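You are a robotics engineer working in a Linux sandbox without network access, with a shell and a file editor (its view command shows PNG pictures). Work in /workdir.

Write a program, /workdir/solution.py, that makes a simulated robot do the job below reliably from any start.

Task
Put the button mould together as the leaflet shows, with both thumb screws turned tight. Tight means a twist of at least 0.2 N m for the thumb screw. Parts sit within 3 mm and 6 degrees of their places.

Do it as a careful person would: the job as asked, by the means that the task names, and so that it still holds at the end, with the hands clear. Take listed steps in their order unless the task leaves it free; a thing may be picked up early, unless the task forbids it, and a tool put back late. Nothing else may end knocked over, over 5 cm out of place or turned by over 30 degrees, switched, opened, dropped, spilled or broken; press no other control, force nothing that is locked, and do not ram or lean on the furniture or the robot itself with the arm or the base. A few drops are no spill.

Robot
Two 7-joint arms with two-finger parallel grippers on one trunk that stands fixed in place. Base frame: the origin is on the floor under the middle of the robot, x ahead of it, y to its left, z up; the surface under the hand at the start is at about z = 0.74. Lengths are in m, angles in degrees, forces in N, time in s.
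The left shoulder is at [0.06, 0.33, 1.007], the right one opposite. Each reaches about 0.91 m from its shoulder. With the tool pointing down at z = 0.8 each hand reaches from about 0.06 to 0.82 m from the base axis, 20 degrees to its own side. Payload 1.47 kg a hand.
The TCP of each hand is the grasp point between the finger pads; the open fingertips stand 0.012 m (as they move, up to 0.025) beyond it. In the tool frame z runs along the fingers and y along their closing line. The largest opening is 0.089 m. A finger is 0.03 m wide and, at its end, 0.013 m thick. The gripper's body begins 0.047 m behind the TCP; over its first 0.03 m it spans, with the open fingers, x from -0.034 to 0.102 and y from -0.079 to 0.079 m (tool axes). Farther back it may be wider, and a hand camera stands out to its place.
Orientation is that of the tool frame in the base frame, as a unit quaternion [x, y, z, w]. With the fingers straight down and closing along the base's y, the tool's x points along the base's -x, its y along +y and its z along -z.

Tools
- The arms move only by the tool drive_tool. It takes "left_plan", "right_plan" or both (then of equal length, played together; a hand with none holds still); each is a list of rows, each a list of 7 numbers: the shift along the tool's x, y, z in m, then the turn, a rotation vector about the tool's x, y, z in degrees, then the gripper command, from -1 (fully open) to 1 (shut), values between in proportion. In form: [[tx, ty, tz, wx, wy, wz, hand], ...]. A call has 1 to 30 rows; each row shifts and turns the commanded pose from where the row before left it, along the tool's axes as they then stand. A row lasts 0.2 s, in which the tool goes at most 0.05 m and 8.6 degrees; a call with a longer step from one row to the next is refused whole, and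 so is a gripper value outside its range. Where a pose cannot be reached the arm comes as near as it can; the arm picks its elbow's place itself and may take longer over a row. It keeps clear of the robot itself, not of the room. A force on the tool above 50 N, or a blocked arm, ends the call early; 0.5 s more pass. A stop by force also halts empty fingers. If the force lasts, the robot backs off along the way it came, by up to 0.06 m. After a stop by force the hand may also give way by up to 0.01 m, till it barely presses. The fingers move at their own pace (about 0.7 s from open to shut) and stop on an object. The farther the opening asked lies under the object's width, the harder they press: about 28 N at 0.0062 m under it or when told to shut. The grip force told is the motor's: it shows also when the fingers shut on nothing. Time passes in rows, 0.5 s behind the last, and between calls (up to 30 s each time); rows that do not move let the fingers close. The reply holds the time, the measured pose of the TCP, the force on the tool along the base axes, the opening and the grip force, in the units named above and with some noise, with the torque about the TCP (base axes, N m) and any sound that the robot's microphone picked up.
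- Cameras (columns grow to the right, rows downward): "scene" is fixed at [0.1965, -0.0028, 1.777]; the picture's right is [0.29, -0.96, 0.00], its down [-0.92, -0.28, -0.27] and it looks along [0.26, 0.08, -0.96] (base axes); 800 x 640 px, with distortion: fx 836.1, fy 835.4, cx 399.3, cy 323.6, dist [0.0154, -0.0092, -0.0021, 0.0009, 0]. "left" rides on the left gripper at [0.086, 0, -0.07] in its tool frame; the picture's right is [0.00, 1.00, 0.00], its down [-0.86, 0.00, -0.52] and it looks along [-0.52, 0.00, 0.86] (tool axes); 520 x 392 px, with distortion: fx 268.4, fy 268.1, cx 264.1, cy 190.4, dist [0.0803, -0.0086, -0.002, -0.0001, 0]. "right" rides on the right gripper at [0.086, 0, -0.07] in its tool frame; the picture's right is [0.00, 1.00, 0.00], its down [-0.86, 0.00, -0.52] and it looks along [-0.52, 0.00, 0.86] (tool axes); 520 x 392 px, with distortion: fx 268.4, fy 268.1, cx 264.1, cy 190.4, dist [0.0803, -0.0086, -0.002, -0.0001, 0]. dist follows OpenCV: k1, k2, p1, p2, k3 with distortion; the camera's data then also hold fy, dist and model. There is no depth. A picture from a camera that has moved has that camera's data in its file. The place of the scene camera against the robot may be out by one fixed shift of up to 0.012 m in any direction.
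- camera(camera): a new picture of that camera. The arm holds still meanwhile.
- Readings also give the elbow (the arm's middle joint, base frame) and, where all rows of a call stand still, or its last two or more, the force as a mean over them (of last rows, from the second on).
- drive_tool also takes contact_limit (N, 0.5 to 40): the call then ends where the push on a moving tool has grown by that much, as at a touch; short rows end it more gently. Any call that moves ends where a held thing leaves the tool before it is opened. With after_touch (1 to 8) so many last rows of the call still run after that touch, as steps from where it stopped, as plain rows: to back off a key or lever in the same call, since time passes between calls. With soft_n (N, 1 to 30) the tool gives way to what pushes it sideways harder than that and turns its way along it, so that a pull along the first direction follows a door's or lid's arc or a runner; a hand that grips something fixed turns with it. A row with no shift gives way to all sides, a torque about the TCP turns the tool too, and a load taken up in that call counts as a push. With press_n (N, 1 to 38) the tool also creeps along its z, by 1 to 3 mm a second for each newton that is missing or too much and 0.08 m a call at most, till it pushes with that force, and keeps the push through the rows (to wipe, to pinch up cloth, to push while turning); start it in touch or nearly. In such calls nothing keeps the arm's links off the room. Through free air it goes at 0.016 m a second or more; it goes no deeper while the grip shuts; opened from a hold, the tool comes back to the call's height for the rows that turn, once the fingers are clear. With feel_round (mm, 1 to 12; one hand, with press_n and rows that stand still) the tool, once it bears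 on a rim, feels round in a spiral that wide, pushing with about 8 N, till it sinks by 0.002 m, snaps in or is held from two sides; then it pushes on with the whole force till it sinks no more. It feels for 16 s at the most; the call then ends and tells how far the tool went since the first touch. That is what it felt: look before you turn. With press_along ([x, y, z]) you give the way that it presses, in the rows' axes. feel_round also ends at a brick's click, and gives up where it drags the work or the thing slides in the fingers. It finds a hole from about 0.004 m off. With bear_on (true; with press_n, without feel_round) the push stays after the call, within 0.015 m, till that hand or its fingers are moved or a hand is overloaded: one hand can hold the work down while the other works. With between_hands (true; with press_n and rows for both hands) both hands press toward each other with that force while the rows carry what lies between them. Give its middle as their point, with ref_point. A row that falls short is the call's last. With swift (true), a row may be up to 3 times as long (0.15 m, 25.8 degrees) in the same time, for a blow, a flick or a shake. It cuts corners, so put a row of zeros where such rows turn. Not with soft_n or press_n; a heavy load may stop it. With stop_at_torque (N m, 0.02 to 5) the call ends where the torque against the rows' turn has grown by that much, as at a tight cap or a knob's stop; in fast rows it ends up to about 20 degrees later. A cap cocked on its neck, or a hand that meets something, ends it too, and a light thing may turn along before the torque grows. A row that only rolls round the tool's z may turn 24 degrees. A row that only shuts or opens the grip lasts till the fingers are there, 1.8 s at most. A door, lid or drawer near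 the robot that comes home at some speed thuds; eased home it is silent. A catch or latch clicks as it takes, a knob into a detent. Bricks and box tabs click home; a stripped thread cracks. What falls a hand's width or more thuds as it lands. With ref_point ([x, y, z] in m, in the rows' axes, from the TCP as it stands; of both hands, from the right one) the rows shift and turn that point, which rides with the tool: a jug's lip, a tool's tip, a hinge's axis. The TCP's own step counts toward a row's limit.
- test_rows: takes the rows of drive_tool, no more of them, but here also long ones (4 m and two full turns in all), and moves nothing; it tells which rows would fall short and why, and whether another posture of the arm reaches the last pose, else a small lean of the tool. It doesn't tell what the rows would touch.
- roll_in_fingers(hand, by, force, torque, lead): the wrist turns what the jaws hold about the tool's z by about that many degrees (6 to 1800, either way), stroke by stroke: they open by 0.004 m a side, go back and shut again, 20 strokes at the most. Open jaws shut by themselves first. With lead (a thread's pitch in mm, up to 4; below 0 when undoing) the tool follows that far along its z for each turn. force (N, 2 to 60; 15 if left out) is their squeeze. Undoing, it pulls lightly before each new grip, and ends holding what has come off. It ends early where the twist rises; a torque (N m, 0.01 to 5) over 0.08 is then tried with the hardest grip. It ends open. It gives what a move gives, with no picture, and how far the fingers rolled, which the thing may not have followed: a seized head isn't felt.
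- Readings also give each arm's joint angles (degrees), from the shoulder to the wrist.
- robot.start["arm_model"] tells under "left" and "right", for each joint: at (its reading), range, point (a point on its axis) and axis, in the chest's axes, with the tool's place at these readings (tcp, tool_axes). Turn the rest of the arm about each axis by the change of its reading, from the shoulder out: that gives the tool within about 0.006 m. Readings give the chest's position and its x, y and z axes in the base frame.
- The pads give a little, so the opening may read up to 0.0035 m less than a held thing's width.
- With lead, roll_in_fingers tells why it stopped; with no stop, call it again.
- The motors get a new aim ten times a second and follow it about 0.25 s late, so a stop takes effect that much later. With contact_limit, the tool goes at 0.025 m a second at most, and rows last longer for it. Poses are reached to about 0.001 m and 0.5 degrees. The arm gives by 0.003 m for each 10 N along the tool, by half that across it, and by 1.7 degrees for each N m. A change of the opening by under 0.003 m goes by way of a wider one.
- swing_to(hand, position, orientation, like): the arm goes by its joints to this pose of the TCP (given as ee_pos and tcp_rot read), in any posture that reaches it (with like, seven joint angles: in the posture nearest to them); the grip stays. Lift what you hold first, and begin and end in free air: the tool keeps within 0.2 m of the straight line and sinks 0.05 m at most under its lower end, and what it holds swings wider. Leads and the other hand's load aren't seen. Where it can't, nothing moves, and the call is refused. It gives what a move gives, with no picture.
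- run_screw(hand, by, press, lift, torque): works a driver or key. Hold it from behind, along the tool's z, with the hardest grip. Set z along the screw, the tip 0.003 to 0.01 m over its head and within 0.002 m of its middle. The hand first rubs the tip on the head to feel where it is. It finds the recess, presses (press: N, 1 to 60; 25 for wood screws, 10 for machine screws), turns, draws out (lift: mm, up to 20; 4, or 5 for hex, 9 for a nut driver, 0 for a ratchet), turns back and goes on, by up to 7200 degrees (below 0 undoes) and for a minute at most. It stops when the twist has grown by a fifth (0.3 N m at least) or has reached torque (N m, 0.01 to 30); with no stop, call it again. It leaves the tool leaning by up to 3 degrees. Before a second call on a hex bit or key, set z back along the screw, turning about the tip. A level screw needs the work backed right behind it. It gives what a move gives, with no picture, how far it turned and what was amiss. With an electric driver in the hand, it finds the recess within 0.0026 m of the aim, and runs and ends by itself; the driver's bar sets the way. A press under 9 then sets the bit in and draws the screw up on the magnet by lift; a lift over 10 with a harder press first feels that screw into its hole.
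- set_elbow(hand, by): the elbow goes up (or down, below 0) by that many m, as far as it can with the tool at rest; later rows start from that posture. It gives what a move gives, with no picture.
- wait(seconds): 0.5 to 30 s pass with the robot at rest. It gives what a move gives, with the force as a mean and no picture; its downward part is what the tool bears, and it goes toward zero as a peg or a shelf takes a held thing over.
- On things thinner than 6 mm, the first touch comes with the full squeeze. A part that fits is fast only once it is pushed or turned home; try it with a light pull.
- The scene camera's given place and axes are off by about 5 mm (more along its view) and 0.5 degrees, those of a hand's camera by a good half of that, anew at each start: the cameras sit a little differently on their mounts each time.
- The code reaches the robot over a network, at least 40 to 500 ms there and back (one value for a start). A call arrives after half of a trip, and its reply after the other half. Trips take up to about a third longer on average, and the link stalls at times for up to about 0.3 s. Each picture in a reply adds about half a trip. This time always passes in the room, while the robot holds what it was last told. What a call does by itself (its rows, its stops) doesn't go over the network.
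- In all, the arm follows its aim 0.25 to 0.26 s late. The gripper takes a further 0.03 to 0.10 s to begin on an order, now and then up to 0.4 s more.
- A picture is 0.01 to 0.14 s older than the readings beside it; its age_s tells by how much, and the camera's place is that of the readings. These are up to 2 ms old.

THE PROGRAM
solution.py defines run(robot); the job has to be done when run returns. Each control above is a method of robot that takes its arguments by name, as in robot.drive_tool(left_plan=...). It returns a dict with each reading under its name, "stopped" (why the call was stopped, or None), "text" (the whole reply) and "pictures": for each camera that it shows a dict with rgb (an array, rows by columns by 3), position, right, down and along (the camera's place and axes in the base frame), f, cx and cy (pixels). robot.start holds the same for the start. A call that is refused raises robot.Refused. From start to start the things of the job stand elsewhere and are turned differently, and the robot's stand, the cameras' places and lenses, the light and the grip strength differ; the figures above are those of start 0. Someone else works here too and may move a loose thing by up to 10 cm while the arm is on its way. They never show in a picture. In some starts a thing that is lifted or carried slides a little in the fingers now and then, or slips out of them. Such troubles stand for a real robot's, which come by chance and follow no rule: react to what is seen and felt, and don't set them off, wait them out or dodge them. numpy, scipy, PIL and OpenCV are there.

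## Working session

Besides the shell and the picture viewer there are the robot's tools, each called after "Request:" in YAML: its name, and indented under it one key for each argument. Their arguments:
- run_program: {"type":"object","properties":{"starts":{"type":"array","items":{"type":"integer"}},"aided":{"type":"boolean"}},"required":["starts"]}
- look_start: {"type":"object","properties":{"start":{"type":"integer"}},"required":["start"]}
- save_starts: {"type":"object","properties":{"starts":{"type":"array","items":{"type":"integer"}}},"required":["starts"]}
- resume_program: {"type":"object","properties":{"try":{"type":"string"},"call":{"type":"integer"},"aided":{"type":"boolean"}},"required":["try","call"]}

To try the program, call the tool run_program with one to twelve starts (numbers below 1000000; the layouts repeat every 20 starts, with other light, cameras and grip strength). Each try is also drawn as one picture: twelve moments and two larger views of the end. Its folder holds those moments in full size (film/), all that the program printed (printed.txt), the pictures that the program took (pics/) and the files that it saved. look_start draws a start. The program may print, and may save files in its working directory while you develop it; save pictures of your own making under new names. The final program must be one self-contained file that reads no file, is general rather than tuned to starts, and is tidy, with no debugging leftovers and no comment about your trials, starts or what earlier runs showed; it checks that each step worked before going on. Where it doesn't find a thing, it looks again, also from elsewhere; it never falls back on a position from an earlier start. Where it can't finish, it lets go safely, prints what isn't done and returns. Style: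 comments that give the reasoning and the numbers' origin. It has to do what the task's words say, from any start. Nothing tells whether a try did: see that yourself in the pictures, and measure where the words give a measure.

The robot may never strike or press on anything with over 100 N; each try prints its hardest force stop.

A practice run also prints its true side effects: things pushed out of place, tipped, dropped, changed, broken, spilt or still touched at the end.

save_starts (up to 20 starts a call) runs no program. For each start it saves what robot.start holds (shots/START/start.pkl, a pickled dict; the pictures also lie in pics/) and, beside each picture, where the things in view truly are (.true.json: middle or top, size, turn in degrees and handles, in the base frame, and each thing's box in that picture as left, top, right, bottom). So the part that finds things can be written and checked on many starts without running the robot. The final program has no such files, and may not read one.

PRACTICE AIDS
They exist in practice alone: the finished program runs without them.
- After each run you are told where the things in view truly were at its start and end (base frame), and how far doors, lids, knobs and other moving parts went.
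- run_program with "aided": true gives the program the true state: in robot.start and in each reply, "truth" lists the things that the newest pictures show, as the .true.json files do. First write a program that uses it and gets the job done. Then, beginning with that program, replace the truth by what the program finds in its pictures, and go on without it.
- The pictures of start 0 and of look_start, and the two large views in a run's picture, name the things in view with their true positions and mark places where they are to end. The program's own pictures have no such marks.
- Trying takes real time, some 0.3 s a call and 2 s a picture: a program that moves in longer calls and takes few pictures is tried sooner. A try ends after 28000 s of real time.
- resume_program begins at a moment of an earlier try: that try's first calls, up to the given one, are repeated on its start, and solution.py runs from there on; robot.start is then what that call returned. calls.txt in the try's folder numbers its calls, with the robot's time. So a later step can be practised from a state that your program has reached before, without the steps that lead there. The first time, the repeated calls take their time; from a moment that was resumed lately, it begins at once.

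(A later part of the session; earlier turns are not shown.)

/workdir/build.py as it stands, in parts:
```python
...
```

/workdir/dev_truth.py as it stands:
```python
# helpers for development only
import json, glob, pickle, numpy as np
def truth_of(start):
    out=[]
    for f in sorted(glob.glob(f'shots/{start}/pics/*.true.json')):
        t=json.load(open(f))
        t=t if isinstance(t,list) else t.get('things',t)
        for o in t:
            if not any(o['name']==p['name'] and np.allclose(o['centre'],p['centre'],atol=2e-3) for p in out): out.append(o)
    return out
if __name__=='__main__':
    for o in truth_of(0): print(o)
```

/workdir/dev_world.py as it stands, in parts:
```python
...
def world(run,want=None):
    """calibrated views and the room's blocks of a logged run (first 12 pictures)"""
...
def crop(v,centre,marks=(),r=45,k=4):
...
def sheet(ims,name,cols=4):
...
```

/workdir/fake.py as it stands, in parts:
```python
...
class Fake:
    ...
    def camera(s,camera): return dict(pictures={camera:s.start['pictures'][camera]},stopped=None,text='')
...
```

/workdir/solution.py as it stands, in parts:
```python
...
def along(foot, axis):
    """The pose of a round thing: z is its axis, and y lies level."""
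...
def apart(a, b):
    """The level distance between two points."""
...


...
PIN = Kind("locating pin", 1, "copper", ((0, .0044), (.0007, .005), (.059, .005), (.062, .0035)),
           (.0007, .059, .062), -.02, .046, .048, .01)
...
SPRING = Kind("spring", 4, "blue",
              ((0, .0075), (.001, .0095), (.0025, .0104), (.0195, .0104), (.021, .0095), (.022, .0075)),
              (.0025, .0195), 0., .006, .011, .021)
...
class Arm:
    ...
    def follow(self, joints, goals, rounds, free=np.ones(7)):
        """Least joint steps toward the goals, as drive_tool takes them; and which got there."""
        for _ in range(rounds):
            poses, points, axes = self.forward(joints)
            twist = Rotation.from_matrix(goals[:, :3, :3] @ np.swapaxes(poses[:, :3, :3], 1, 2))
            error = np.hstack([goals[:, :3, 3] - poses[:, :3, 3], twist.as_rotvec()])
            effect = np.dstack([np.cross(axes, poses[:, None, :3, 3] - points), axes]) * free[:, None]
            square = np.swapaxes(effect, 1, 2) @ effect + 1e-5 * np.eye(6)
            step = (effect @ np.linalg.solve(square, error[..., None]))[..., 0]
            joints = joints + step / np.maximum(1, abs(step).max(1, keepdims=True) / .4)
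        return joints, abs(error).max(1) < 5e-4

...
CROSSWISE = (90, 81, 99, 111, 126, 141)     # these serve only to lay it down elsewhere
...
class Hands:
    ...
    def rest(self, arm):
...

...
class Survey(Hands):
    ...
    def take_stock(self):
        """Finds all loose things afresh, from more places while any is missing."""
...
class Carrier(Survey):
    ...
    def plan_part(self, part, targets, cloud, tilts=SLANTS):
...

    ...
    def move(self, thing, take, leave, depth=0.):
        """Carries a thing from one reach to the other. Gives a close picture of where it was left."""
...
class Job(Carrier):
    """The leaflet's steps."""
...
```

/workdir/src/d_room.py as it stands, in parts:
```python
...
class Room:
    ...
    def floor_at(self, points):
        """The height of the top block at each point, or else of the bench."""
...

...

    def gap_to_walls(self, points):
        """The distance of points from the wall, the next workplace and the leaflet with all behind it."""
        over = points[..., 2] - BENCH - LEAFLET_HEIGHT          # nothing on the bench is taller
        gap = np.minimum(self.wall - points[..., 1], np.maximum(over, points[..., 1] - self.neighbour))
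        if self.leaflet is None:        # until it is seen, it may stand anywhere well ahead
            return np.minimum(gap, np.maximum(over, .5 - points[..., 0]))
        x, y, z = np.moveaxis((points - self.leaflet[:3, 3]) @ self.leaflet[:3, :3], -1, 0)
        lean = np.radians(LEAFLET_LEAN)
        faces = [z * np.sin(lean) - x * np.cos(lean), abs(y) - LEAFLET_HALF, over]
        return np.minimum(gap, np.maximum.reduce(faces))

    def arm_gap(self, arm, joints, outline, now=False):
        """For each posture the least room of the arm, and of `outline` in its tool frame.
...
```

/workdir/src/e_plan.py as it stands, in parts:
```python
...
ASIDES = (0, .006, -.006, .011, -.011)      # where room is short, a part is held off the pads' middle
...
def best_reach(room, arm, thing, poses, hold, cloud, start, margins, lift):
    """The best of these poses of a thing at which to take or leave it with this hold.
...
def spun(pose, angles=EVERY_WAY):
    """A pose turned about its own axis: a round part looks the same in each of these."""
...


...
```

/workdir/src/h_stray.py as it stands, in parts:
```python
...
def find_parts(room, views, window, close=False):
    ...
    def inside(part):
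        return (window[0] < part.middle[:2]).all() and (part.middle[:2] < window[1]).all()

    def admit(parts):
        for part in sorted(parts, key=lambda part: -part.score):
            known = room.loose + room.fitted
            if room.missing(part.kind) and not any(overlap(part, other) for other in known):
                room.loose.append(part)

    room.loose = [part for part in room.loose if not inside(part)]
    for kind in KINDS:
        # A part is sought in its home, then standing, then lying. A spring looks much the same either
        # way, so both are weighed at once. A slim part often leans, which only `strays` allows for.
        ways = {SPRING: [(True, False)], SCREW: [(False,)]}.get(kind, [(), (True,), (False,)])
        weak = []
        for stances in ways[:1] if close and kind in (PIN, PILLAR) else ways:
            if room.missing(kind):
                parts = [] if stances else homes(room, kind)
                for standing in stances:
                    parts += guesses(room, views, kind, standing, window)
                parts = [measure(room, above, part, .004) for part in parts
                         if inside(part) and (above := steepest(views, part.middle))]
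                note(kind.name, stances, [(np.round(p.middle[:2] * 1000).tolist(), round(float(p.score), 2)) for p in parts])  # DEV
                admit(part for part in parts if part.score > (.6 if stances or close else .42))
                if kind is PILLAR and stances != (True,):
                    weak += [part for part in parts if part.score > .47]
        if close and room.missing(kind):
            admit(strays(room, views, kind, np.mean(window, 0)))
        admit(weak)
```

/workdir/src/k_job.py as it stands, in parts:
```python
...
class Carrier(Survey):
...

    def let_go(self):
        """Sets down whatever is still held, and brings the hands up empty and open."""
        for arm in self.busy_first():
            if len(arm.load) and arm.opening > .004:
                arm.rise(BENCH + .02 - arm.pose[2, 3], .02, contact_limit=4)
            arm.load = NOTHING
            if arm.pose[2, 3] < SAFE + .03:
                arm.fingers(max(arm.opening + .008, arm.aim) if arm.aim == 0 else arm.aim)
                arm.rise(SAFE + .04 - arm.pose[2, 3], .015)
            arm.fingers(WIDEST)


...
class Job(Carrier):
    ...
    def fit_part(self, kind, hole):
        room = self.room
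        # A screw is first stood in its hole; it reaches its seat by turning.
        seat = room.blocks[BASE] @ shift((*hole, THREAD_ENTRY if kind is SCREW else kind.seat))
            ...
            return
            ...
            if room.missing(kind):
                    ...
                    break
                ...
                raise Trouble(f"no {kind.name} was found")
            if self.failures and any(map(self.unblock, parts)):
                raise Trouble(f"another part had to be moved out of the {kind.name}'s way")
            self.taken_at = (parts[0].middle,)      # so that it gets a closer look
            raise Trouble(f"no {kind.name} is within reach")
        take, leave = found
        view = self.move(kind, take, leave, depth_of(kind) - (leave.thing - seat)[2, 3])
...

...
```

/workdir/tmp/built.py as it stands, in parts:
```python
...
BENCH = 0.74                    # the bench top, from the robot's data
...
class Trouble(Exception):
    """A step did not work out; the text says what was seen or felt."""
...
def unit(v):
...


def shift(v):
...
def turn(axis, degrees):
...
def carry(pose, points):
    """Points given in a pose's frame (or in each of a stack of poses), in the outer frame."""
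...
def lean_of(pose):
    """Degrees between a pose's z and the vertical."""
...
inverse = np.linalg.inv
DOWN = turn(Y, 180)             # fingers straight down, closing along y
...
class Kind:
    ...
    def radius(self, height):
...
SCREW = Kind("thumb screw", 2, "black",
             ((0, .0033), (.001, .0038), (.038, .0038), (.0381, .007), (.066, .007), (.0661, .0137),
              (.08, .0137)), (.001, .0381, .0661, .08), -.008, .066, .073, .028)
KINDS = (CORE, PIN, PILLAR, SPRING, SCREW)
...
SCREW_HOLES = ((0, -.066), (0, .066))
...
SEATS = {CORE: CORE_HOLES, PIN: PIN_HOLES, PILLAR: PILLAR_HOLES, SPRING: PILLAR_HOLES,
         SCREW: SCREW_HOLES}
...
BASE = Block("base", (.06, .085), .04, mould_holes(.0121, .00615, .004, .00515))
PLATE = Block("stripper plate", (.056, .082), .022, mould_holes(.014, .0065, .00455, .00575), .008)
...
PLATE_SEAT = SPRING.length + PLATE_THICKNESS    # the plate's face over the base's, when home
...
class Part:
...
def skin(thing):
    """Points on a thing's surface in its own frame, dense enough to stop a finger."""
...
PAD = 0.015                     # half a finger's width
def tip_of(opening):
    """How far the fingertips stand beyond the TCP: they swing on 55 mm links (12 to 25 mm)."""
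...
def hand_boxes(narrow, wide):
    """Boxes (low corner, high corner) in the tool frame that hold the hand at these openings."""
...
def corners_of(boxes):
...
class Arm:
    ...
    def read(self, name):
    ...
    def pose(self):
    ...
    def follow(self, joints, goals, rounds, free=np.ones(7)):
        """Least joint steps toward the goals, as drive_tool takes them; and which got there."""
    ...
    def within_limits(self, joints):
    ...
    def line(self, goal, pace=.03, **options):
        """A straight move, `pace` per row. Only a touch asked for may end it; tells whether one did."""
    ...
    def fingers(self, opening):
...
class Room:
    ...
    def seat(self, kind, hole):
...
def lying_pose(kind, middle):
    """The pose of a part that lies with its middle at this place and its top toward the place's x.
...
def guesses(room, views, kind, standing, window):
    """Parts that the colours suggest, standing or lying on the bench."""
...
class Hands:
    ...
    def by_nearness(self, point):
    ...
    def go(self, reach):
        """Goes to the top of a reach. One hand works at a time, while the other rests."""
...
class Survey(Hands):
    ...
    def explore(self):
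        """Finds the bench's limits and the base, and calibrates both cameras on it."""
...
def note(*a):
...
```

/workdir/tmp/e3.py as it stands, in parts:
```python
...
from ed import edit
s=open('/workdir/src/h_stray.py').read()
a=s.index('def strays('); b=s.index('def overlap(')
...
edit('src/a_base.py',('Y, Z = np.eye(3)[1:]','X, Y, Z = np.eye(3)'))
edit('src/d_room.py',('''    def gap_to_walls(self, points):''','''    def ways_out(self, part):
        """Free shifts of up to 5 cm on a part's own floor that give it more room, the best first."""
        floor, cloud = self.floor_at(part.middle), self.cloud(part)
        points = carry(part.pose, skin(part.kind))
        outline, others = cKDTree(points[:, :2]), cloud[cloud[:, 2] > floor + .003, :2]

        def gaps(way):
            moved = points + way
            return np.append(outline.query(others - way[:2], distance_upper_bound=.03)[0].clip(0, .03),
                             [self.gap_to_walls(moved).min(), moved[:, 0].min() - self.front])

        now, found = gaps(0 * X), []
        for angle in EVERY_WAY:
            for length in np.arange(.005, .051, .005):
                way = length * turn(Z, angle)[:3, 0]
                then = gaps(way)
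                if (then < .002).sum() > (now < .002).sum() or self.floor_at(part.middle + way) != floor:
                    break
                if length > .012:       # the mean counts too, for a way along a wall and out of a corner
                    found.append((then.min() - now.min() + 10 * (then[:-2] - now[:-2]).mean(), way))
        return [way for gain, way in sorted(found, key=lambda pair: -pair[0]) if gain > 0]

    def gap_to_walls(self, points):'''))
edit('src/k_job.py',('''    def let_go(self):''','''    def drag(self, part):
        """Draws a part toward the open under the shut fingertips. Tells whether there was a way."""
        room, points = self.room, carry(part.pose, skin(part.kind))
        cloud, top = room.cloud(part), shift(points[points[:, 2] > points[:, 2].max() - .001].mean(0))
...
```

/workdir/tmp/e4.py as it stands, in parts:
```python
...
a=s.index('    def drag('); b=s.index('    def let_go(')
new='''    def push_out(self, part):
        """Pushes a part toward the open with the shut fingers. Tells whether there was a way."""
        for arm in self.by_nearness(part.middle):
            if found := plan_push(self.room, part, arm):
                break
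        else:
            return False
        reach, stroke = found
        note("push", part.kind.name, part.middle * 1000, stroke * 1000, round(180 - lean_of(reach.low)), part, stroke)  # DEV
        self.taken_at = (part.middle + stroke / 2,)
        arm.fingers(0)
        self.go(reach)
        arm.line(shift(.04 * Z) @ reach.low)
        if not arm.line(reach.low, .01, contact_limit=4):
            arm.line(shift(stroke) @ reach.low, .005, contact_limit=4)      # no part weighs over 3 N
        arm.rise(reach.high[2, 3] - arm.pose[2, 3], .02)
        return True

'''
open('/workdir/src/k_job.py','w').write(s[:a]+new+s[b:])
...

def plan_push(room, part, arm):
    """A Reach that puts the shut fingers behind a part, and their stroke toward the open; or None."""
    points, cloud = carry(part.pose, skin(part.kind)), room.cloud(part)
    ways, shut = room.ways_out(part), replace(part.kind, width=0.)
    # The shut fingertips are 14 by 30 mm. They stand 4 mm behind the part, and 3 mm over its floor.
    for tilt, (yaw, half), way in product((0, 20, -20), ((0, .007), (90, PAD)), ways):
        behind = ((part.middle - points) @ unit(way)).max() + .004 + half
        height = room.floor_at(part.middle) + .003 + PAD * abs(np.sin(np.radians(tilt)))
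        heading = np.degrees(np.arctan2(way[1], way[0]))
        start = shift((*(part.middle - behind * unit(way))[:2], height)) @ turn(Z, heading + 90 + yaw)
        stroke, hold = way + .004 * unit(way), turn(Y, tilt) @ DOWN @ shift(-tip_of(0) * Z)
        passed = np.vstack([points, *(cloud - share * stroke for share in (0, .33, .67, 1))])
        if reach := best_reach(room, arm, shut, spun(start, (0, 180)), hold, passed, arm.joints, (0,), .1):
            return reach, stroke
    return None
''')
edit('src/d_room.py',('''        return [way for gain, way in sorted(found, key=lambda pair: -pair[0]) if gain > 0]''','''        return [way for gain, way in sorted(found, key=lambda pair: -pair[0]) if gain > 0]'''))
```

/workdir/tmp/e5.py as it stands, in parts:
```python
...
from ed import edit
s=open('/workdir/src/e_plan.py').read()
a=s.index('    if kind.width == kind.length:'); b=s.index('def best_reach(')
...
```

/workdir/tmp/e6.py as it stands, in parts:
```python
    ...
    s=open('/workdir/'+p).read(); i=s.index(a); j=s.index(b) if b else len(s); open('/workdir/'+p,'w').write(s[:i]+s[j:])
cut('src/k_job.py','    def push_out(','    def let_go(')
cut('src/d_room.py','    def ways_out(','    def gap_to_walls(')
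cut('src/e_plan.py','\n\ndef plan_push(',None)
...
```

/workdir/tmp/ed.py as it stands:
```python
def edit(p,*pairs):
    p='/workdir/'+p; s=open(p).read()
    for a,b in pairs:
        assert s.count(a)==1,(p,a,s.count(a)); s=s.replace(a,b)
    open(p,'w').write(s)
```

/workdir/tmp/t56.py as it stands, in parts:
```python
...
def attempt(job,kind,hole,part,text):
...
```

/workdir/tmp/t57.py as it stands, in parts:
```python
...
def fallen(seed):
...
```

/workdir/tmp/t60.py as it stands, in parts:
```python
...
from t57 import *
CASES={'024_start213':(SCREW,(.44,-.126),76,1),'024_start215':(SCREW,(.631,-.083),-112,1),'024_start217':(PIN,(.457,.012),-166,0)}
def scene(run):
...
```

View /workdir/tmp/m.png

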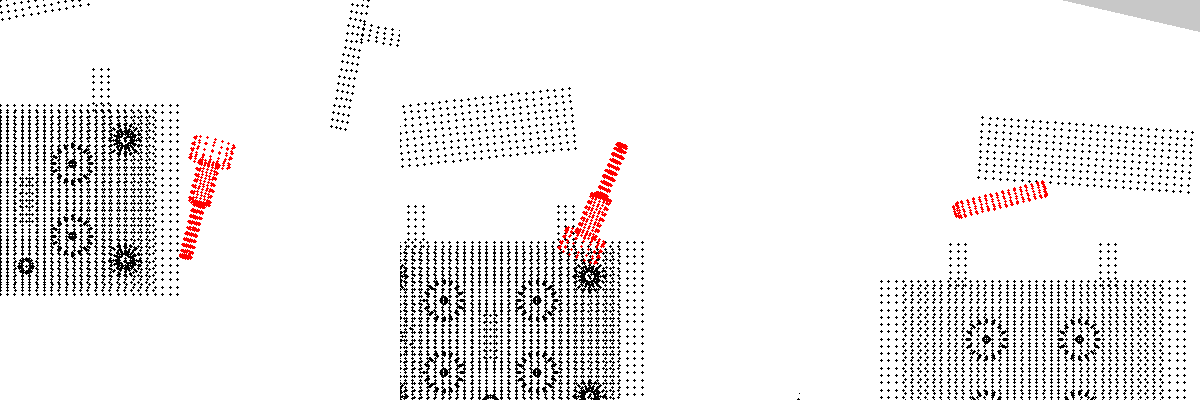

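```bash
cd /workdir; cp -r src tmp/src_v1c; cat > tmp/e7.py <<'EOF'
import sys; sys.path.insert(0,'/workdir/tmp')
from ed import edit
edit('src/d_room.py',('''    def gap_to_walls(self, points):''','''    def ways_out(self, part):
        """Shifts on a part's own floor that leave more room round some piece of it, the best first."""
        floor, cloud = self.floor_at(part.middle), self.cloud(part)
        others = cKDTree(cloud[cloud[:, 2] > floor + .003, :2])
        heights = np.linspace(.002, part.kind.length - .002, 12)
        axis = carry(part.pose, heights[:, None] * Z)

        def gaps(way):
            x, y, _ = (axis + way).T
            return np.min([others.query(np.column_stack([x, y]))[0], self.gap_to_walls(axis + way),
                           x - self.front], 0) - part.kind.radius(heights)

        now, found = gaps(0), []
        for angle in range(0, 360, 10):
            worth = []
            for way in np.outer(np.arange(.005, .11, .005), turn(Z, angle)[:3, 0]):
                then = gaps(way)
                if then.min() < min(now.min(), .002) - .002 or self.floor_at(part.middle + way) != floor:
                    break
                # More than 4 cm of room is no gain, and a short push is surer than a long one.
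                gain = then.clip(0, .04).mean() - now.clip(0, .04).mean() - .05 * np.linalg.norm(way)
                worth.append((gain, way))
            found += [max(worth, key=lambda pair: pair[0])] if worth else []
        return [way for gain, way in sorted(found, key=lambda pair: -pair[0]) if gain > .001]

    def gap_to_walls(self, points):'''))
open('/workdir/src/e_plan.py','a').write('''

def plan_push(room, part, arm):
    """A Reach that sets the flat of the shut fingers behind a part, and their stroke; or None."""
    points, cloud = carry(part.pose, skin(part.kind)), room.cloud(part)
    outline, ways = corners_of(hand_boxes(0, 0)), room.ways_out(part)
    for tilt, way, aside in product((0, 20, -20), ways, (0, .008, -.008, .015, -.015)):
        place = shift(part.middle) @ turn(Z, np.degrees(np.arctan2(way[1], way[0])) - 90) @ shift(aside * X)
        x, y, _ = carry(inverse(place), points).T
        # The shut fingertips are 14 mm thick. They start 4 mm behind the part and 3 mm over its floor.
        start = place @ shift((y[abs(x) < PAD].min() - .011) * Y)
        start[2, 3] = room.floor_at(part.middle) + .003 + .007 * abs(np.sin(np.radians(tilt)))
        stroke, hold = way + .004 * unit(way), turn(X, tilt) @ DOWN @ shift(-tip_of(0) * Z)
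        passed = np.vstack([points, *(cloud - share * stroke for share in np.linspace(0, 1, 6))])
        reach = best_reach(room, arm, replace(part.kind, width=0.), spun(start, (0, 180)), hold, passed,
                           arm.joints, (0,), .1)
        if reach:
            joints, reached = arm.follow(reach.joints[None], (shift(stroke) @ reach.low)[None], 8)
            if reached[0] and arm.within_limits(joints)[0] and room.arm_gap(arm, joints, outline)[0] > .008:
                return reach, stroke
    return None
''')
edit('src/k_job.py',('''    def let_go(self):''','''    def push_out(self, part):
        """Pushes a part toward the open with the shut fingers. Tells whether there was a way."""
        for arm in self.by_nearness(part.middle):
            if found := plan_push(self.room, part, arm):
                break
        else:
            return False
        reach, stroke = found
        note("push", part.kind.name, part.middle * 1000, stroke * 1000, round(180 - lean_of(reach.low)), stroke)  # DEV
        self.taken_at = (part.middle + stroke,)
        arm.fingers(0)
        self.go(reach)
        arm.line(shift(.05 * Z) @ reach.low)
        if not arm.line(reach.low, .01, contact_limit=4):       # no part weighs that much
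            arm.line(shift(stroke) @ reach.low, .01, contact_limit=4)
        arm.line(shift(.02 * Z - .003 * unit(stroke)) @ arm.pose, .01)
        return True

    def let_go(self):'''),
('''            if self.failures and any(map(self.unblock, parts)):
                raise Trouble(f"another part had to be moved out of the {kind.name}'s way")
''','''            if self.failures and any(map(self.unblock, parts)):
                raise Trouble(f"another part had to be moved out of the {kind.name}'s way")
            if self.failures and any(map(self.push_out, parts)):
                raise Trouble(f"the {kind.name} had to be pushed into the open")
'''))
edit('tmp/t60.py',("(.631,-.083),-112,1)","(.631,-.083),68,1)"))
EOF
python3 tmp/e7.py; cat > tmp/t61.py <<'EOF'
import sys; sys.path.insert(0,'/workdir'); sys.path.insert(0,'/workdir/tmp')
from t60 import *
for run in CASES: attempt(*scene(run))
attempt(*fallen(54))
EOF
export OMP_NUM_THREADS=1; ulimit -v 3000000
timeout 570 python3 tmp/t61.py > tmp/o0.txt 2>&1 &
timeout 570 python3 tmp/t56.py 100 130 133 158 197 > tmp/o1.txt 2>&1; wait; cat tmp/o0.txt tmp/o1.txt | cut -c1-250
```

```text
024_start213 scr28R27/54:2 ['push [107. -19.] t0', 'ok'] 23
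024_start215 scr14R15/15:5* scr28R27/54:2 ['ok'] 7
024_start217 pin10R0/0:4* pin10R36/54:7 ['push [ 0. 89.] t0', 'ok'] 25
54 L6 locating pin at [ 0.57 -0.02] gap 12 wall 3: ['FAIL no locating pin is within reach'] 8
100 L15 thumb screw 2 at [ 0.78 -0.19] gap 16 to wall/leaflet: ['push [-34.  28.] t20', 'FAIL no thumb screw is within reach'] 9
130 L14 spring 4 at [0.71 0.47] gap 4 to wall/leaflet: ['FAIL no spring is within reach'] 15
133 L10 thumb screw 2 at [0.78 0.03] gap 3 to wall/leaflet: ['FAIL no thumb screw is within reach'] 15
158 L8 thumb screw 2 at [0.55 0.12] gap 4 to pin block: ['FAIL no thumb screw is within reach'] 48
197 L18 thumb screw 2 at [ 0.68 -0.05] gap 4 to wall/leaflet: scr14R9/9:3* scr28L27/54:2 ['push [-19. 107.] t0', 'ok'] 19
```

```bash
cd /workdir; cat > tmp/t62.py <<'EOF'
import sys; sys.path.insert(0,'/workdir')
from dev_world import *
ims=[]
for run,c,lo in (('024_start215',(.631,-.083,.75),600),('024_start213',(.44,-.126,.75),900),('024_start217',(.457,.012,.745),350)):
    c=np.array(c)
    room,V=world(run,lambda n,arm:n>lo and np.linalg.norm(arm.pose[:3,3]-c-(0,0,.15))<.06)
    print(run,[v.n for v in V[12:]][:9])
    ims+=[crop(v,c,r=80,k=2) for v in V[12:15]]
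    del room,V
sheet(ims,'tmp/m.png',3)
EOF
export OMP_NUM_THREADS=1; ulimit -v 3000000; timeout 300 python3 tmp/t62.py
```

```text
024_start215 [611, 613, 615, 633, 635, 637]
024_start213 [924, 926, 928, 958, 960, 962, 964, 966, 968]
024_start217 [354, 356, 358, 378, 380, 382]
```

View /workdir/tmp/m.png

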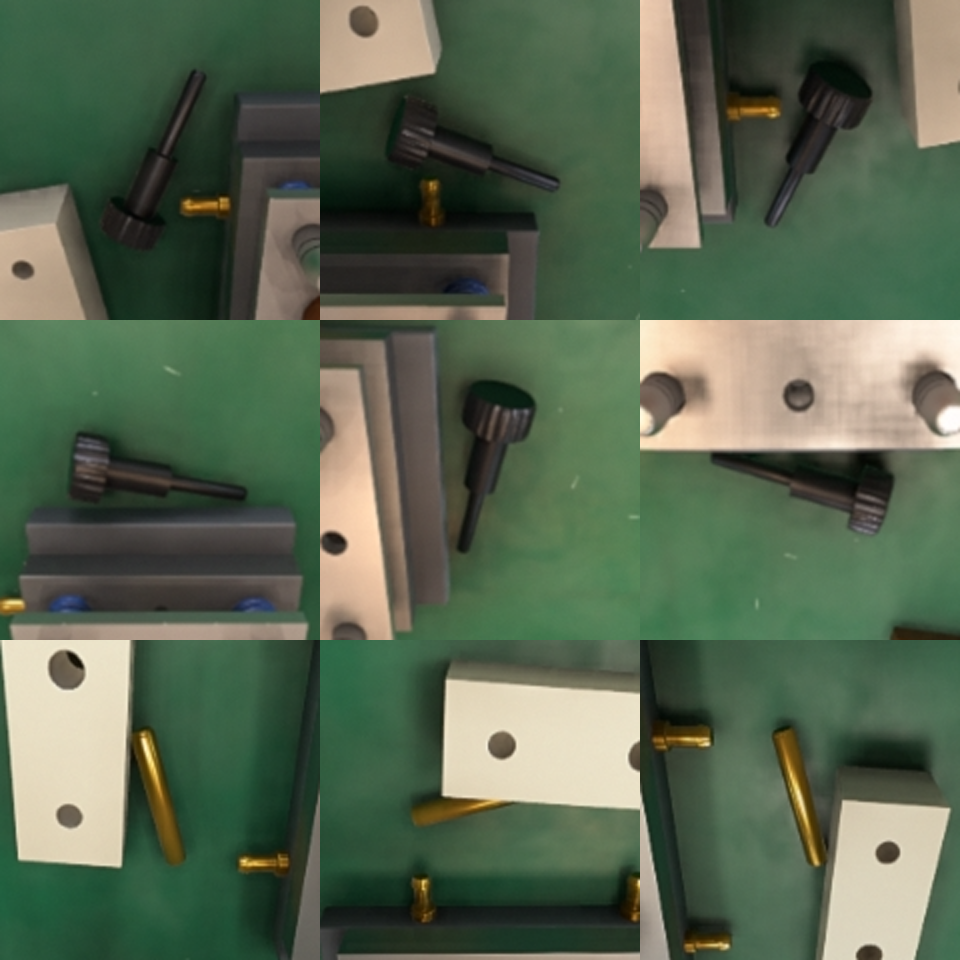

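```bash
cd /workdir; cat > tmp/e8.py <<'EOF'
import sys; sys.path.insert(0,'/workdir/tmp')
from ed import edit
edit('src/h_stray.py',('''    room.loose = [part for part in room.loose if not inside(part)]
''','''    before, room.loose = room.loose, [part for part in room.loose if not inside(part)]
'''),('''                    parts += guesses(room, views, kind, standing, window)
''','''                    parts += guesses(room, views, kind, standing, window)
                    # Beside the dark base, a screw's colour alone misleads from near by.
                    parts += [part for part in before if close and part.kind is kind is SCREW]
'''))
edit('tmp/t60.py',("(.631,-.083),68,1)","(.631,-.083),158,1)"))
EOF
python3 tmp/e8.py; cat > tmp/t63.py <<'EOF'
"""Planning stress: the last screw lies fallen near the finished mould."""
import sys; sys.path.insert(0,'/workdir'); sys.path.insert(0,'/workdir/tmp')
from t60 import *
def dropped(seed):
    r=np.random.default_rng(seed); s=int(r.integers(20)); job=J(fake.Fake(B,s)); job.s=s; job.explore(); room=job.room
    room.loose=[]; room.fitted=[Part(k,room.seat(k,h)) for k in KINDS[:4] for h in SEATS[k]]
    room.blocks[PLATE]=room.blocks[BASE]@shift(PLATE_SEAT*Z); room.plate_is_on=True; room.fitted.append(Part(SCREW,shift(.007*Z)@room.seat(SCREW,SCREW_HOLES[1])))
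    tree=cKDTree(room.cloud()[:,:2])
    for _ in range(2000):
        mid=room.blocks[BASE][:3,3]+r.uniform(-.17,.17,3); pose=lying_pose(SCREW,shift(mid)@turn(Z,r.uniform(0,360)))
        pts=carry(pose,skin(SCREW)); gap=tree.query(pts[:,:2])[0].min(); wall=room.gap_to_walls(pts).min()
        if .0025<min(gap,wall)<.015 and pts[:,0].min()>room.front and room.floor_at(mid)==BENCH: break
    part=Part(SCREW,pose); room.loose.append(part); room.missing=lambda k:0
    return job,SCREW,SCREW_HOLES[0],part,f'{seed} L{s} screw at {(part.middle-room.blocks[BASE][:3,3])[:2].round(3)} gap {1000*gap:.0f}:'
if __name__=='__main__':
  if sys.argv[1]=='0': attempt(*scene('024_start215'))
  for seed in range(int(sys.argv[1]),int(sys.argv[2])) if len(sys.argv)==3 else map(int,sys.argv[1:]): attempt(*dropped(seed))
EOF
export OMP_NUM_THREADS=1; ulimit -v 3000000
timeout 570 python3 tmp/t63.py 0 30 > tmp/o0.txt 2>&1 &
timeout 570 python3 tmp/t63.py 30 60 > tmp/o1.txt 2>&1; wait; cat tmp/o0.txt tmp/o1.txt | wc -l; cat tmp/o0.txt tmp/o1.txt | grep -v "\['ok'\]" | cut -c1-200
```

```text
61
024_start215 ['FAIL no thumb screw is within reach'] 85
29 L18 screw at [-0.08 -0.04] gap 5: scr28R27/54:2 ['push [ -19. -107.] t0', 'ok'] 21
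32 L17 screw at [0.14 0.06] gap 6: scr28R15/66:2 ['push [25. 30.] t0', 'ok'] 13
47 L1 screw at [-0.05 -0.11] gap 3: scr28L27/54:2 ['push [-39.   0.] t0', 'ok'] 22
55 L19 screw at [0.09 0.03] gap 4: ['FAIL no thumb screw is within reach'] 16
```

```bash
cd /workdir; python3 - <<'EOF'
import sys; sys.path.insert(0,'/workdir/tmp')
from ed import edit
s=open('/workdir/src/e_plan.py').read(); a=s.index('def plan_push(')
open('/workdir/src/e_plan.py','w').write(s[:a]+'''def plan_push(room, part, arm):
    """A Reach that sets the shut fingers behind a part, flat or edge on, and their stroke; or None."""
    points, cloud = carry(part.pose, skin(part.kind)), room.cloud(part)
    shut, boxes = replace(part.kind, width=0.), hand_boxes(0, 0)
    for tilt, yaw, way, aside in product((0, 20, -20), (0, 90), room.ways_out(part), ASIDES):
        place = shift(part.middle) @ turn(Z, np.degrees(np.arctan2(way[1], way[0])) - 90) @ shift(aside * X)
        hold = turn(X, tilt) @ turn(Z, yaw) @ DOWN @ shift(-tip_of(0) * Z)
        # The fingertips start 4 mm behind the part and 3 mm over its floor.
        wide, long, low = abs(carry(hold, corners_of(boxes[2:4]))).max(0)
        x, y, _ = carry(inverse(place), points).T
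        start = place @ shift((y[abs(x) < wide].min() - long - .004) * Y)
        start[2, 3] = room.floor_at(part.middle) + .003 - carry(hold, corners_of(boxes))[:, 2].min()
        stroke = way + .004 * unit(way)
        passed = np.vstack([points, *(cloud - share * stroke for share in np.linspace(0, 1, 6))])
        for flipped in (hold, hold @ turn(Z, 180)):
            if reach := best_reach(room, arm, shut, start[None], flipped, passed, arm.joints, (0,), .1):
                end, reached = arm.follow(reach.joints[None], (shift(stroke) @ reach.low)[None], 8)
                if reached & arm.within_limits(end) & (room.arm_gap(arm, end, corners_of(boxes)) > .008):
                    return reach, stroke
    return None
'''.replace('wide, long, low = abs(carry(hold, corners_of(boxes[2:4]))).max(0)','wide, long, _ = abs(carry(hold, corners_of(boxes[2:4]))).max(0)'))
EOF
export OMP_NUM_THREADS=1; ulimit -v 3000000
timeout 570 python3 tmp/t61.py > tmp/o0.txt 2>&1 &
(timeout 200 python3 tmp/t63.py 29 32 47 55; timeout 370 python3 tmp/t56.py 100 130 133 158 197) > tmp/o1.txt 2>&1; wait; cat tmp/o0.txt tmp/o1.txt | cut -c1-250
```

```text
024_start213 scr28R27/54:2 ['push [109.   0.] t0', 'ok'] 37
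024_start215 scr28R15/66:2 ['push [ -0. -94.] t0', 'ok'] 31
024_start217 pin10R0/0:4* pin10R36/54:7 ['push [ 0. 89.] t0', 'ok'] 37
54 L6 locating pin at [ 0.57 -0.02] gap 12 wall 3: ['FAIL no locating pin is within reach'] 25
29 L18 screw at [-0.08 -0.04] gap 5: scr28R27/54:2 ['push [  -0. -109.] t0', 'ok'] 35
32 L17 screw at [0.14 0.06] gap 6: scr28R15/66:2 ['push [30. 25.] t0', 'ok'] 18
47 L1 screw at [-0.05 -0.11] gap 3: scr28L27/54:2 ['push [-39.   0.] t0', 'ok'] 32
55 L19 screw at [0.09 0.03] gap 4: ['push [ -5. -29.] t20', 'FAIL no thumb screw is within reach'] 25
100 L15 thumb screw 2 at [ 0.78 -0.19] gap 16 to wall/leaflet: ['FAIL no thumb screw is within reach'] 35
130 L14 spring 4 at [0.71 0.47] gap 4 to wall/leaflet: ['FAIL no spring is within reach'] 35
133 L10 thumb screw 2 at [0.78 0.03] gap 3 to wall/leaflet: ['FAIL no thumb screw is within reach'] 31
158 L8 thumb screw 2 at [0.55 0.12] gap 4 to pin block: ['FAIL no thumb screw is within reach'] 114
197 L18 thumb screw 2 at [ 0.68 -0.05] gap 4 to wall/leaflet: scr14R9/9:3* scr28L27/54:2 ['push [ -19. -107.] t20', 'ok'] 63
```

```bash
cd /workdir; cat > tmp/probe_push.py <<'EOF'

def _truth(job, kind, point):
    for arm in job.arms: job.rest(arm)
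    T = job.robot.camera(camera='scene')['truth']
    o = min((o for o in T if kind.name.split()[-1] in o['name']), key=lambda o: apart(o['centre'], point))
    return np.array(o['centre']), o['tilt'], o['yaw']

def probe(self):
    room = self.room; base = room.blocks[BASE]
    def attempt(kind, places):
        for (x, y, yaw), part in product(places, [p for p in room.loose if p.kind is kind and apart(p.middle, base[:3, 3]) > .14 or p.kind is kind is PIN]):
            at = base @ shift((x, y, 0)); cloud = room.cloud(part)
            if cKDTree(cloud[:, :2]).query(at[:2, 3])[0] < .005: continue
            if kind is SCREW:
                found = self.plan_part(part, (shift(.04 * Z) @ lying_pose(kind, at @ turn(Z, yaw)))[None], cloud, CROSSWISE)
            else:
                axis = (turn(Z, yaw) @ turn(Y, 0 if kind is SPRING else 60))[:3, 2]
                found = self.plan_part(part, spun(along(at[:3, 3] + .015 * Z - axis * (1, 1, 0) * .03, axis)), cloud)
            if found: break
        else: return print('cannot drop', kind.name)
        self.move(kind, *found); self.let_go(); self.taken_at = (at[:3, 3],)
        self.take_stock()
        for _ in range(2):
            part = min((p for p in room.loose if p.kind is kind), key=lambda p: apart(p.middle, at[:3, 3]), default=None)
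            before = _truth(self, kind, at[:3, 3] if part is None else part.middle)
            print(kind.name, 'at', np.round((before[0] - base[:3, 3]) * 1000), before[1:], 'seen off by', part and np.round((part.middle - before[0]) * 1000))
            if part is None or not self.push_out(part): return print('  no push')
            self.let_go(); after = _truth(self, kind, self.taken_at[0])
            print('  stroke', np.round((self.taken_at[0] - part.middle) * 1000), 'went', np.round((after[0] - before[0]) * 1000), after[1:])
            at = shift(after[0]); self.take_stock(); break
    for kind, places in ((SCREW, [(0, -.118, 0), (0, -.118, 180), (0, .118, 0), (0, .118, 180)]), (PIN, [(-.072, 0, 90), (-.072, 0, -90), (.1, 0, 90)]),
                         (SCREW, [(-.08, 0, 90), (-.08, 0, -90), (.103, 0, 90), (.103, 0, -90)]), (SPRING, [(.076, .03, 0), (.076, -.03, 0), (-.076, .03, 0)])):
        try: attempt(kind, places)
        except Trouble as trouble: print('trouble', trouble); self.let_go(); self.take_stock()

def steps(self):
    yield "finding the base", self.explore, ()
    yield "probe", self.probe, ()
Job.probe, Job.steps = probe, steps
EOF
python3 build.py dev tmp/probe_push.py; python3 -c "import ast;ast.parse(open('solution.py').read())"
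```

```text
(no output)
```

Request:
run_program:
  starts: [200,213,215]
  aided: true

```text
start 200: the program ran to its end; ended at 1057 s after 384 calls; force stops 0; side effects: mould stop1 on the floor; picture: runs/025_start200/film.png
truly, at the start (base frame, m): guide pillar middle [0.437, 0.333, 0.778], turned 88.0 degrees; copper core middle [0.345, 0.411, 0.773], turned 32.0 degrees; die spring middle [0.568, 0.367, 0.751], turned -17.0 degrees; guide pillar middle [0.436, 0.286, 0.778], turned 88.0 degrees; copper core middle [0.476, 0.418, 0.773], turned 136.0 degrees; die spring middle [0.341, 0.058, 0.751], turned -76.0 degrees; guide pillar middle [0.434, 0.239, 0.778], turned 88.0 degrees; copper core middle [0.565, 0.304, 0.773], turned 81.0 degrees; die spring middle [0.573, 0.195, 0.751], turned -153.0 degrees; guide pillar middle [0.433, 0.192, 0.778], turned 88.0 degrees; copper core middle [0.54, 0.133, 0.773], turned 44.0 degrees; die spring middle [0.328, 0.281, 0.751], turned 146.0 degrees; brass locating pin middle [0.569, 0.005, 0.771], turned 85.0 degrees; stripper plate middle [0.431, -0.311, 0.777], turned -118.0 degrees; thumb screw middle [0.353, 0.189, 0.75], turned -53.0 degrees; thumb screw middle [0.605, -0.181, 0.75], turned 10.0 degrees
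truly, at the end (base frame, m): guide pillar middle [0.437, 0.333, 0.778], turned 88.0 degrees; copper core middle [0.345, 0.411, 0.773], turned 32.0 degrees; die spring middle [0.516, 0.02, 0.751], turned -32.0 degrees; guide pillar middle [0.436, 0.286, 0.778], turned 88.0 degrees; copper core middle [0.476, 0.418, 0.773], turned 136.0 degrees; die spring middle [0.341, 0.058, 0.751], turned -76.0 degrees; guide pillar middle [0.434, 0.239, 0.778], turned 88.0 degrees; copper core middle [0.565, 0.304, 0.773], turned 81.0 degrees; die spring middle [0.573, 0.195, 0.751], turned -153.0 degrees; guide pillar middle [0.433, 0.192, 0.778], turned 88.0 degrees; copper core middle [0.54, 0.133, 0.773], turned 44.0 degrees; die spring middle [0.328, 0.281, 0.751], turned 146.0 degrees; brass locating pin middle [0.367, 0.024, 0.745], turned 180.0 degrees; stripper plate middle [0.431, -0.311, 0.777], turned -118.0 degrees; thumb screw middle [0.322, -0.151, 0.01], turned -103.0 degrees; thumb screw middle [0.423, -0.172, 0.749], turned 18.0 degrees
thumb screw at [ -17. -161.  -30.] (81, 6.0) seen off by [-0. -0. -0.]
  stroke [54.  0.  0.] went [ 0. -1. -1.] (81, 18.0)
locating pin at [-70.  34. -35.] (90, -179.0) seen off by [-0. -0. -4.]
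  no push
thumb screw at [ -17. -162.  -31.] (81, 18.0) seen off by [-1.  0.  1.]
  stroke [59.  0.  0.] went [0. 0. 0.] (81, 18.0)
spring at [ 76.  30. -29.] (0, -32.0) seen off by [-0.  0.  0.]
  no push
The mould is assembled and both screws are tight.
calls 384 sim 1056.6 real 1389 cpu 732

start 213: the program ran to its end; ended at 803 s after 306 calls; force stops 0; side effects: none; picture: runs/025_start213/film.png
truly, at the start (base frame, m): guide pillar middle [0.402, 0.274, 0.778], turned 92.0 degrees; copper core middle [0.557, 0.261, 0.773], turned -98.0 degrees; die spring middle [0.33, 0.228, 0.751], turned -104.0 degrees; guide pillar middle [0.403, 0.227, 0.778], turned 92.0 degrees; copper core middle [0.637, 0.241, 0.773], turned 168.0 degrees; die spring middle [0.538, 0.167, 0.751], turned -108.0 degrees; guide pillar middle [0.404, 0.18, 0.778], turned 92.0 degrees; copper core middle [0.615, 0.345, 0.773], turned 114.0 degrees; die spring middle [0.682, 0.326, 0.751], turned 56.0 degrees; guide pillar middle [0.405, 0.133, 0.778], turned 92.0 degrees; copper core middle [0.56, 0.374, 0.773], turned -21.0 degrees; die spring middle [0.41, 0.385, 0.751], turned -156.0 degrees; brass locating pin middle [0.578, 0.021, 0.771], turned 100.0 degrees; stripper plate middle [0.544, -0.28, 0.777], turned -100.0 degrees; thumb screw middle [0.32, 0.122, 0.749], turned 156.0 degrees; thumb screw middle [0.335, -0.074, 0.75], turned -2.0 degrees
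truly, at the end (base frame, m): guide pillar middle [0.402, 0.274, 0.778], turned 92.0 degrees; copper core middle [0.557, 0.261, 0.773], turned -98.0 degrees; die spring middle [0.33, 0.228, 0.751], turned -104.0 degrees; guide pillar middle [0.403, 0.227, 0.778], turned 92.0 degrees; copper core middle [0.637, 0.241, 0.773], turned 168.0 degrees; die spring middle [0.538, 0.167, 0.751], turned -108.0 degrees; guide pillar middle [0.404, 0.18, 0.778], turned 92.0 degrees; copper core middle [0.615, 0.345, 0.773], turned 114.0 degrees; die spring middle [0.682, 0.326, 0.751], turned 56.0 degrees; guide pillar middle [0.405, 0.133, 0.778], turned 92.0 degrees; copper core middle [0.56, 0.374, 0.773], turned -21.0 degrees; die spring middle [0.515, 0.022, 0.751], turned 155.0 degrees; brass locating pin middle [0.369, 0.026, 0.745], turned 179.0 degrees; stripper plate middle [0.544, -0.28, 0.777], turned -100.0 degrees; thumb screw middle [0.437, -0.124, 0.75], turned 85.0 degrees; thumb screw middle [0.341, -0.088, 0.75], turned -4.0 degrees
thumb screw at [-105.  -64.  -30.] (81, -2.0) seen off by [ 1. -0. -0.]
  stroke [  19. -107.    0.] went [  6. -14.   0.] (81, -4.0)
locating pin at [-71.  36. -35.] (90, 179.0) seen off by [ 0.  2. -6.]
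  no push
cannot drop thumb screw
spring at [ 75.  32. -29.] (0, 155.0) seen off by [1. 0. 0.]
  no push
The mould is assembled and both screws are tight.
calls 306 sim 803.2 real 1166 cpu 619

start 215: the program ran to its end; ended at 1452 s after 497 calls; force stops 0; side effects: none; picture: runs/025_start215/film.png
truly, at the start (base frame, m): guide pillar middle [0.508, 0.359, 0.778], turned 104.0 degrees; copper core middle [0.648, 0.131, 0.773], turned -1.0 degrees; die spring middle [0.803, 0.341, 0.751], turned 45.0 degrees; guide pillar middle [0.519, 0.313, 0.778], turned 104.0 degrees; copper core middle [0.676, 0.379, 0.773], turned -42.0 degrees; die spring middle [0.441, 0.276, 0.751], turned -141.0 degrees; guide pillar middle [0.53, 0.268, 0.778], turned 104.0 degrees; copper core middle [0.734, 0.144, 0.773], turned -59.0 degrees; die spring middle [0.498, 0.145, 0.751], turned -111.0 degrees; guide pillar middle [0.541, 0.222, 0.778], turned 104.0 degrees; copper core middle [0.751, 0.074, 0.773], turned 125.0 degrees; die spring middle [0.707, -0.104, 0.751], turned 40.0 degrees; brass locating pin middle [0.678, 0.005, 0.771], turned 96.0 degrees; stripper plate middle [0.528, -0.285, 0.777], turned -109.0 degrees; thumb screw middle [0.681, -0.218, 0.75], turned -175.0 degrees; thumb screw middle [0.556, -0.15, 0.75], turned -105.0 degrees
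truly, at the end (base frame, m): guide pillar middle [0.508, 0.359, 0.778], turned 104.0 degrees; copper core middle [0.648, 0.131, 0.773], turned -1.0 degrees; die spring middle [0.498, 0.145, 0.751], turned -111.0 degrees; guide pillar middle [0.541, 0.222, 0.778], turned 104.0 degrees; die spring middle [0.615, 0.022, 0.751], turned 34.0 degrees; brass locating pin middle [0.465, 0.137, 0.745], turned -180.0 degrees; stripper plate middle [0.528, -0.285, 0.777], turned -109.0 degrees; thumb screw middle [0.532, -0.123, 0.749], turned 78.0 degrees; thumb screw middle [0.555, -0.154, 0.75], turned -105.0 degrees; plate rest middle [0.528, -0.285, 0.747], turned -109.0 degrees; parts block middle [0.551, 0.298, 0.749], turned -76.0 degrees
thumb screw at [  15. -144.  -30.] (81, -105.0) seen off by [-0. -1. -0.]
  stroke [-7. -6.  0.] went [0. 0. 0.] (81, -105.0)
locating pin at [-77.  37. -35.] (90, -176.0) seen off by [-0.  1.  0.]
  stroke [  0. 109.   0.] went [  2. 110.   0.] (90, -180.0)
trouble the fingers met something on their way round the thumb screw
spring at [ 75.  32. -29.] (0, 34.0) seen off by [-1. -1. -1.]
  no push
The mould is assembled and both screws are tight.
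calls 497 sim 1451.5 real 1694 cpu 853
```

```bash
cd /workdir; cp tmp/solution_v1.py solution.py; for r in 200 213 215; do grep -A7 "NOTE push" runs/025_start$r/trace.txt | grep -v "swing_to\|camera" | cut -c1-150 | sed 's/drive_tool//'; done; grep -B1 -A1 "NOTE stray loc" runs/025_start213/trace.txt | grep "stray\|->" | head -8;  grep -n "camera\|NOTE stray loc" runs/025_start213/trace.txt | grep -B3 -m1 "stray"
```

```text
NOTE push thumb screw [ 422.79 -171.11  749.68] [54.  0.  0.] 0 [0.05 0.   0.  ]
  #82  right t=180.9 [ 328.1 -420.7 1079. ] F [0.4, -0.2, 0.0] o 0.0 {} |  
  #84  right t=184.2 [ 398.6 -177.3  817.9] F [-0.1, -0.1, 0.0] o 0.0 {} |  
  #85  right t=187.1 [ 397.4 -177.9  771.2] F [-0.9, -1.3, 1.5] o 0.0 {'contact_limit': 4} | stopped in row 6 (right hand): the force on the
  #86  right t=188.3 [ 393.4 -177.   792.2] F [-0.4, -0.9, 0.5] o 0.0 {} |  
  #87  right t=189.3 [ 393.8 -177.1  792.2] F [0.5, 0.3, -0.2] o 0.008 {} |  
  #88  right t=191.6 [ 392.7 -179.5  903.9] F [0.0, -0.5, -0.2] o 0.008 {} |  
--
NOTE push thumb screw [ 421.53 -171.54  749.68] [59.  0.  0.] 0 [0.06 0.   0.  ]
  #230  right t=582.0 [ 326.5 -420.6 1079.3] F [0.4, 1.0, -0.4] o 0.0002 {} |  
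  #232  right t=585.5 [ 396.8 -178.2  816.8] F [0.1, -0.7, 0.4] o 0.0002 {} |  
  #233  right t=588.4 [ 396.7 -176.9  771.6] F [0.2, 0.5, 0.8] o 0.0002 {'contact_limit': 4} | stopped in row 5 (right hand): the force on t
  #234  right t=589.7 [ 392.9 -176.9  792.5] F [-0.6, 0.6, 0.7] o 0.0002 {} |  
  #235  right t=590.7 [ 393.  -176.7  792.5] F [-0.5, 0.3, 0.0] o 0.0078 {} |  
  #236  right t=592.9 [ 394.7 -176.9  904.3] F [0.1, 0.6, 0.5] o 0.0078 {} |  
NOTE push thumb screw [335.85 -74.37 749.68] [  18.93 -107.34    0.  ] 0 [ 0.02 -0.11  0.  ]
  #115  right t=260.2 [ 329.3 -420.3 1081.3] F [-0.5, -0.5, 0.0] o 0.0001 {} |  
  #117  right t=263.4 [326.6 -26.1 816.7] F [-0.7, 0.1, 0.0] o 0.0001 {} |  
  #118  right t=266.0 [328.8 -22.8 768.5] F [-0.6, -0.1, 0.3] o 0.0001 {'contact_limit': 4} |  
  #119  right t=267.5 [330.8 -35.6 769. ] F [-0.3, 0.0, -0.7] o 0.0001 {'contact_limit': 4} | stopped in row 3 (right hand): the force on th
  #120  right t=268.7 [330.8 -32.6 789.1] F [0.1, 0.5, -0.2] o 0.0001 {} |  
  #121  right t=269.7 [330.6 -32.8 788.8] F [-0.1, -0.2, 0.5] o 0.0078 {} |  
NOTE push thumb screw [ 554.84 -154.65  749.68] [-6.89 -5.79  0.  ] 0 [-0.01 -0.01  0.  ]
  #137  right t=333.6 [ 330.1 -419.  1081.2] F [-0.3, 0.2, -0.3] o 0.0002 {} |  
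  #139  right t=337.8 [ 574.7 -137.5  816.2] F [0.5, 0.4, -0.3] o 0.0002 {} |  
  #140  right t=339.9 [ 575.3 -137.4  793.1] F [0.6, -0.5, 1.8] o 0.0002 {'contact_limit': 4} | stopped in row 4 (right hand): the force on 
  #141  right t=341.2 [ 576.7 -135.7  813.6] F [0.6, 0.3, 0.6] o 0.0002 {} |  
  #142  right t=342.3 [ 576.6 -135.4  813.8] F [-0.2, 0.8, -0.4] o 0.0081 {} |  
  #143  right t=344.4 [ 577.4 -136.   904.6] F [-0.7, -0.6, -0.3] o 0.0081 {} |  
--
NOTE push locating pin [462.79  27.86 745.01] [  0. 109.   0.] 0 [0.   0.11 0.  ]
  #279  left t=761.6 [ 301.6  303.  1079.5] F [0.3, 0.0, -0.2] o 0.0 {} |  
  #281  left t=766.6 [456.3 -13.6 818. ] F [0.3, 0.3, 0.0] o 0.0 {} |  
  #282  left t=769.3 [457.2 -14.5 766.4] F [-0.2, 1.0, 0.1] o 0.0 {'contact_limit': 4} |  
  #283  left t=774.4 [456.5  93.9 767.8] F [-0.5, 0.0, 0.1] o 0.0 {'contact_limit': 4} |  
  #284  left t=775.7 [456.8  90.8 788.5] F [-0.4, -0.5, -0.6] o 0.0 {} |  
  #285  left t=776.8 [456.4  91.1 788.3] F [-0.3, 0.7, 0.4] o 0.0081 {} |  
NOTE stray locating pin upright_poses 0.62 [369.0, 18.0, 771.0] 0
NOTE   -> (0.4, 0)
NOTE stray locating pin tilted_poses 0.78 [369.0, 26.0, 746.0] 87
NOTE   -> (0.46, 83)
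NOTE stray locating pin tilted_poses 0.72 [369.0, 30.0, 755.0] 66
NOTE   -> (0.58, 113)
NOTE stray locating pin tilted_poses 0.7 [369.0, 23.0, 755.0] 67
NOTE   -> (0.4, 111)
235:  #182 camera right
237:  #184 camera right
239:  #186 camera right
241:NOTE stray locating pin upright_poses 0.62 [369.0, 18.0, 771.0] 0
```

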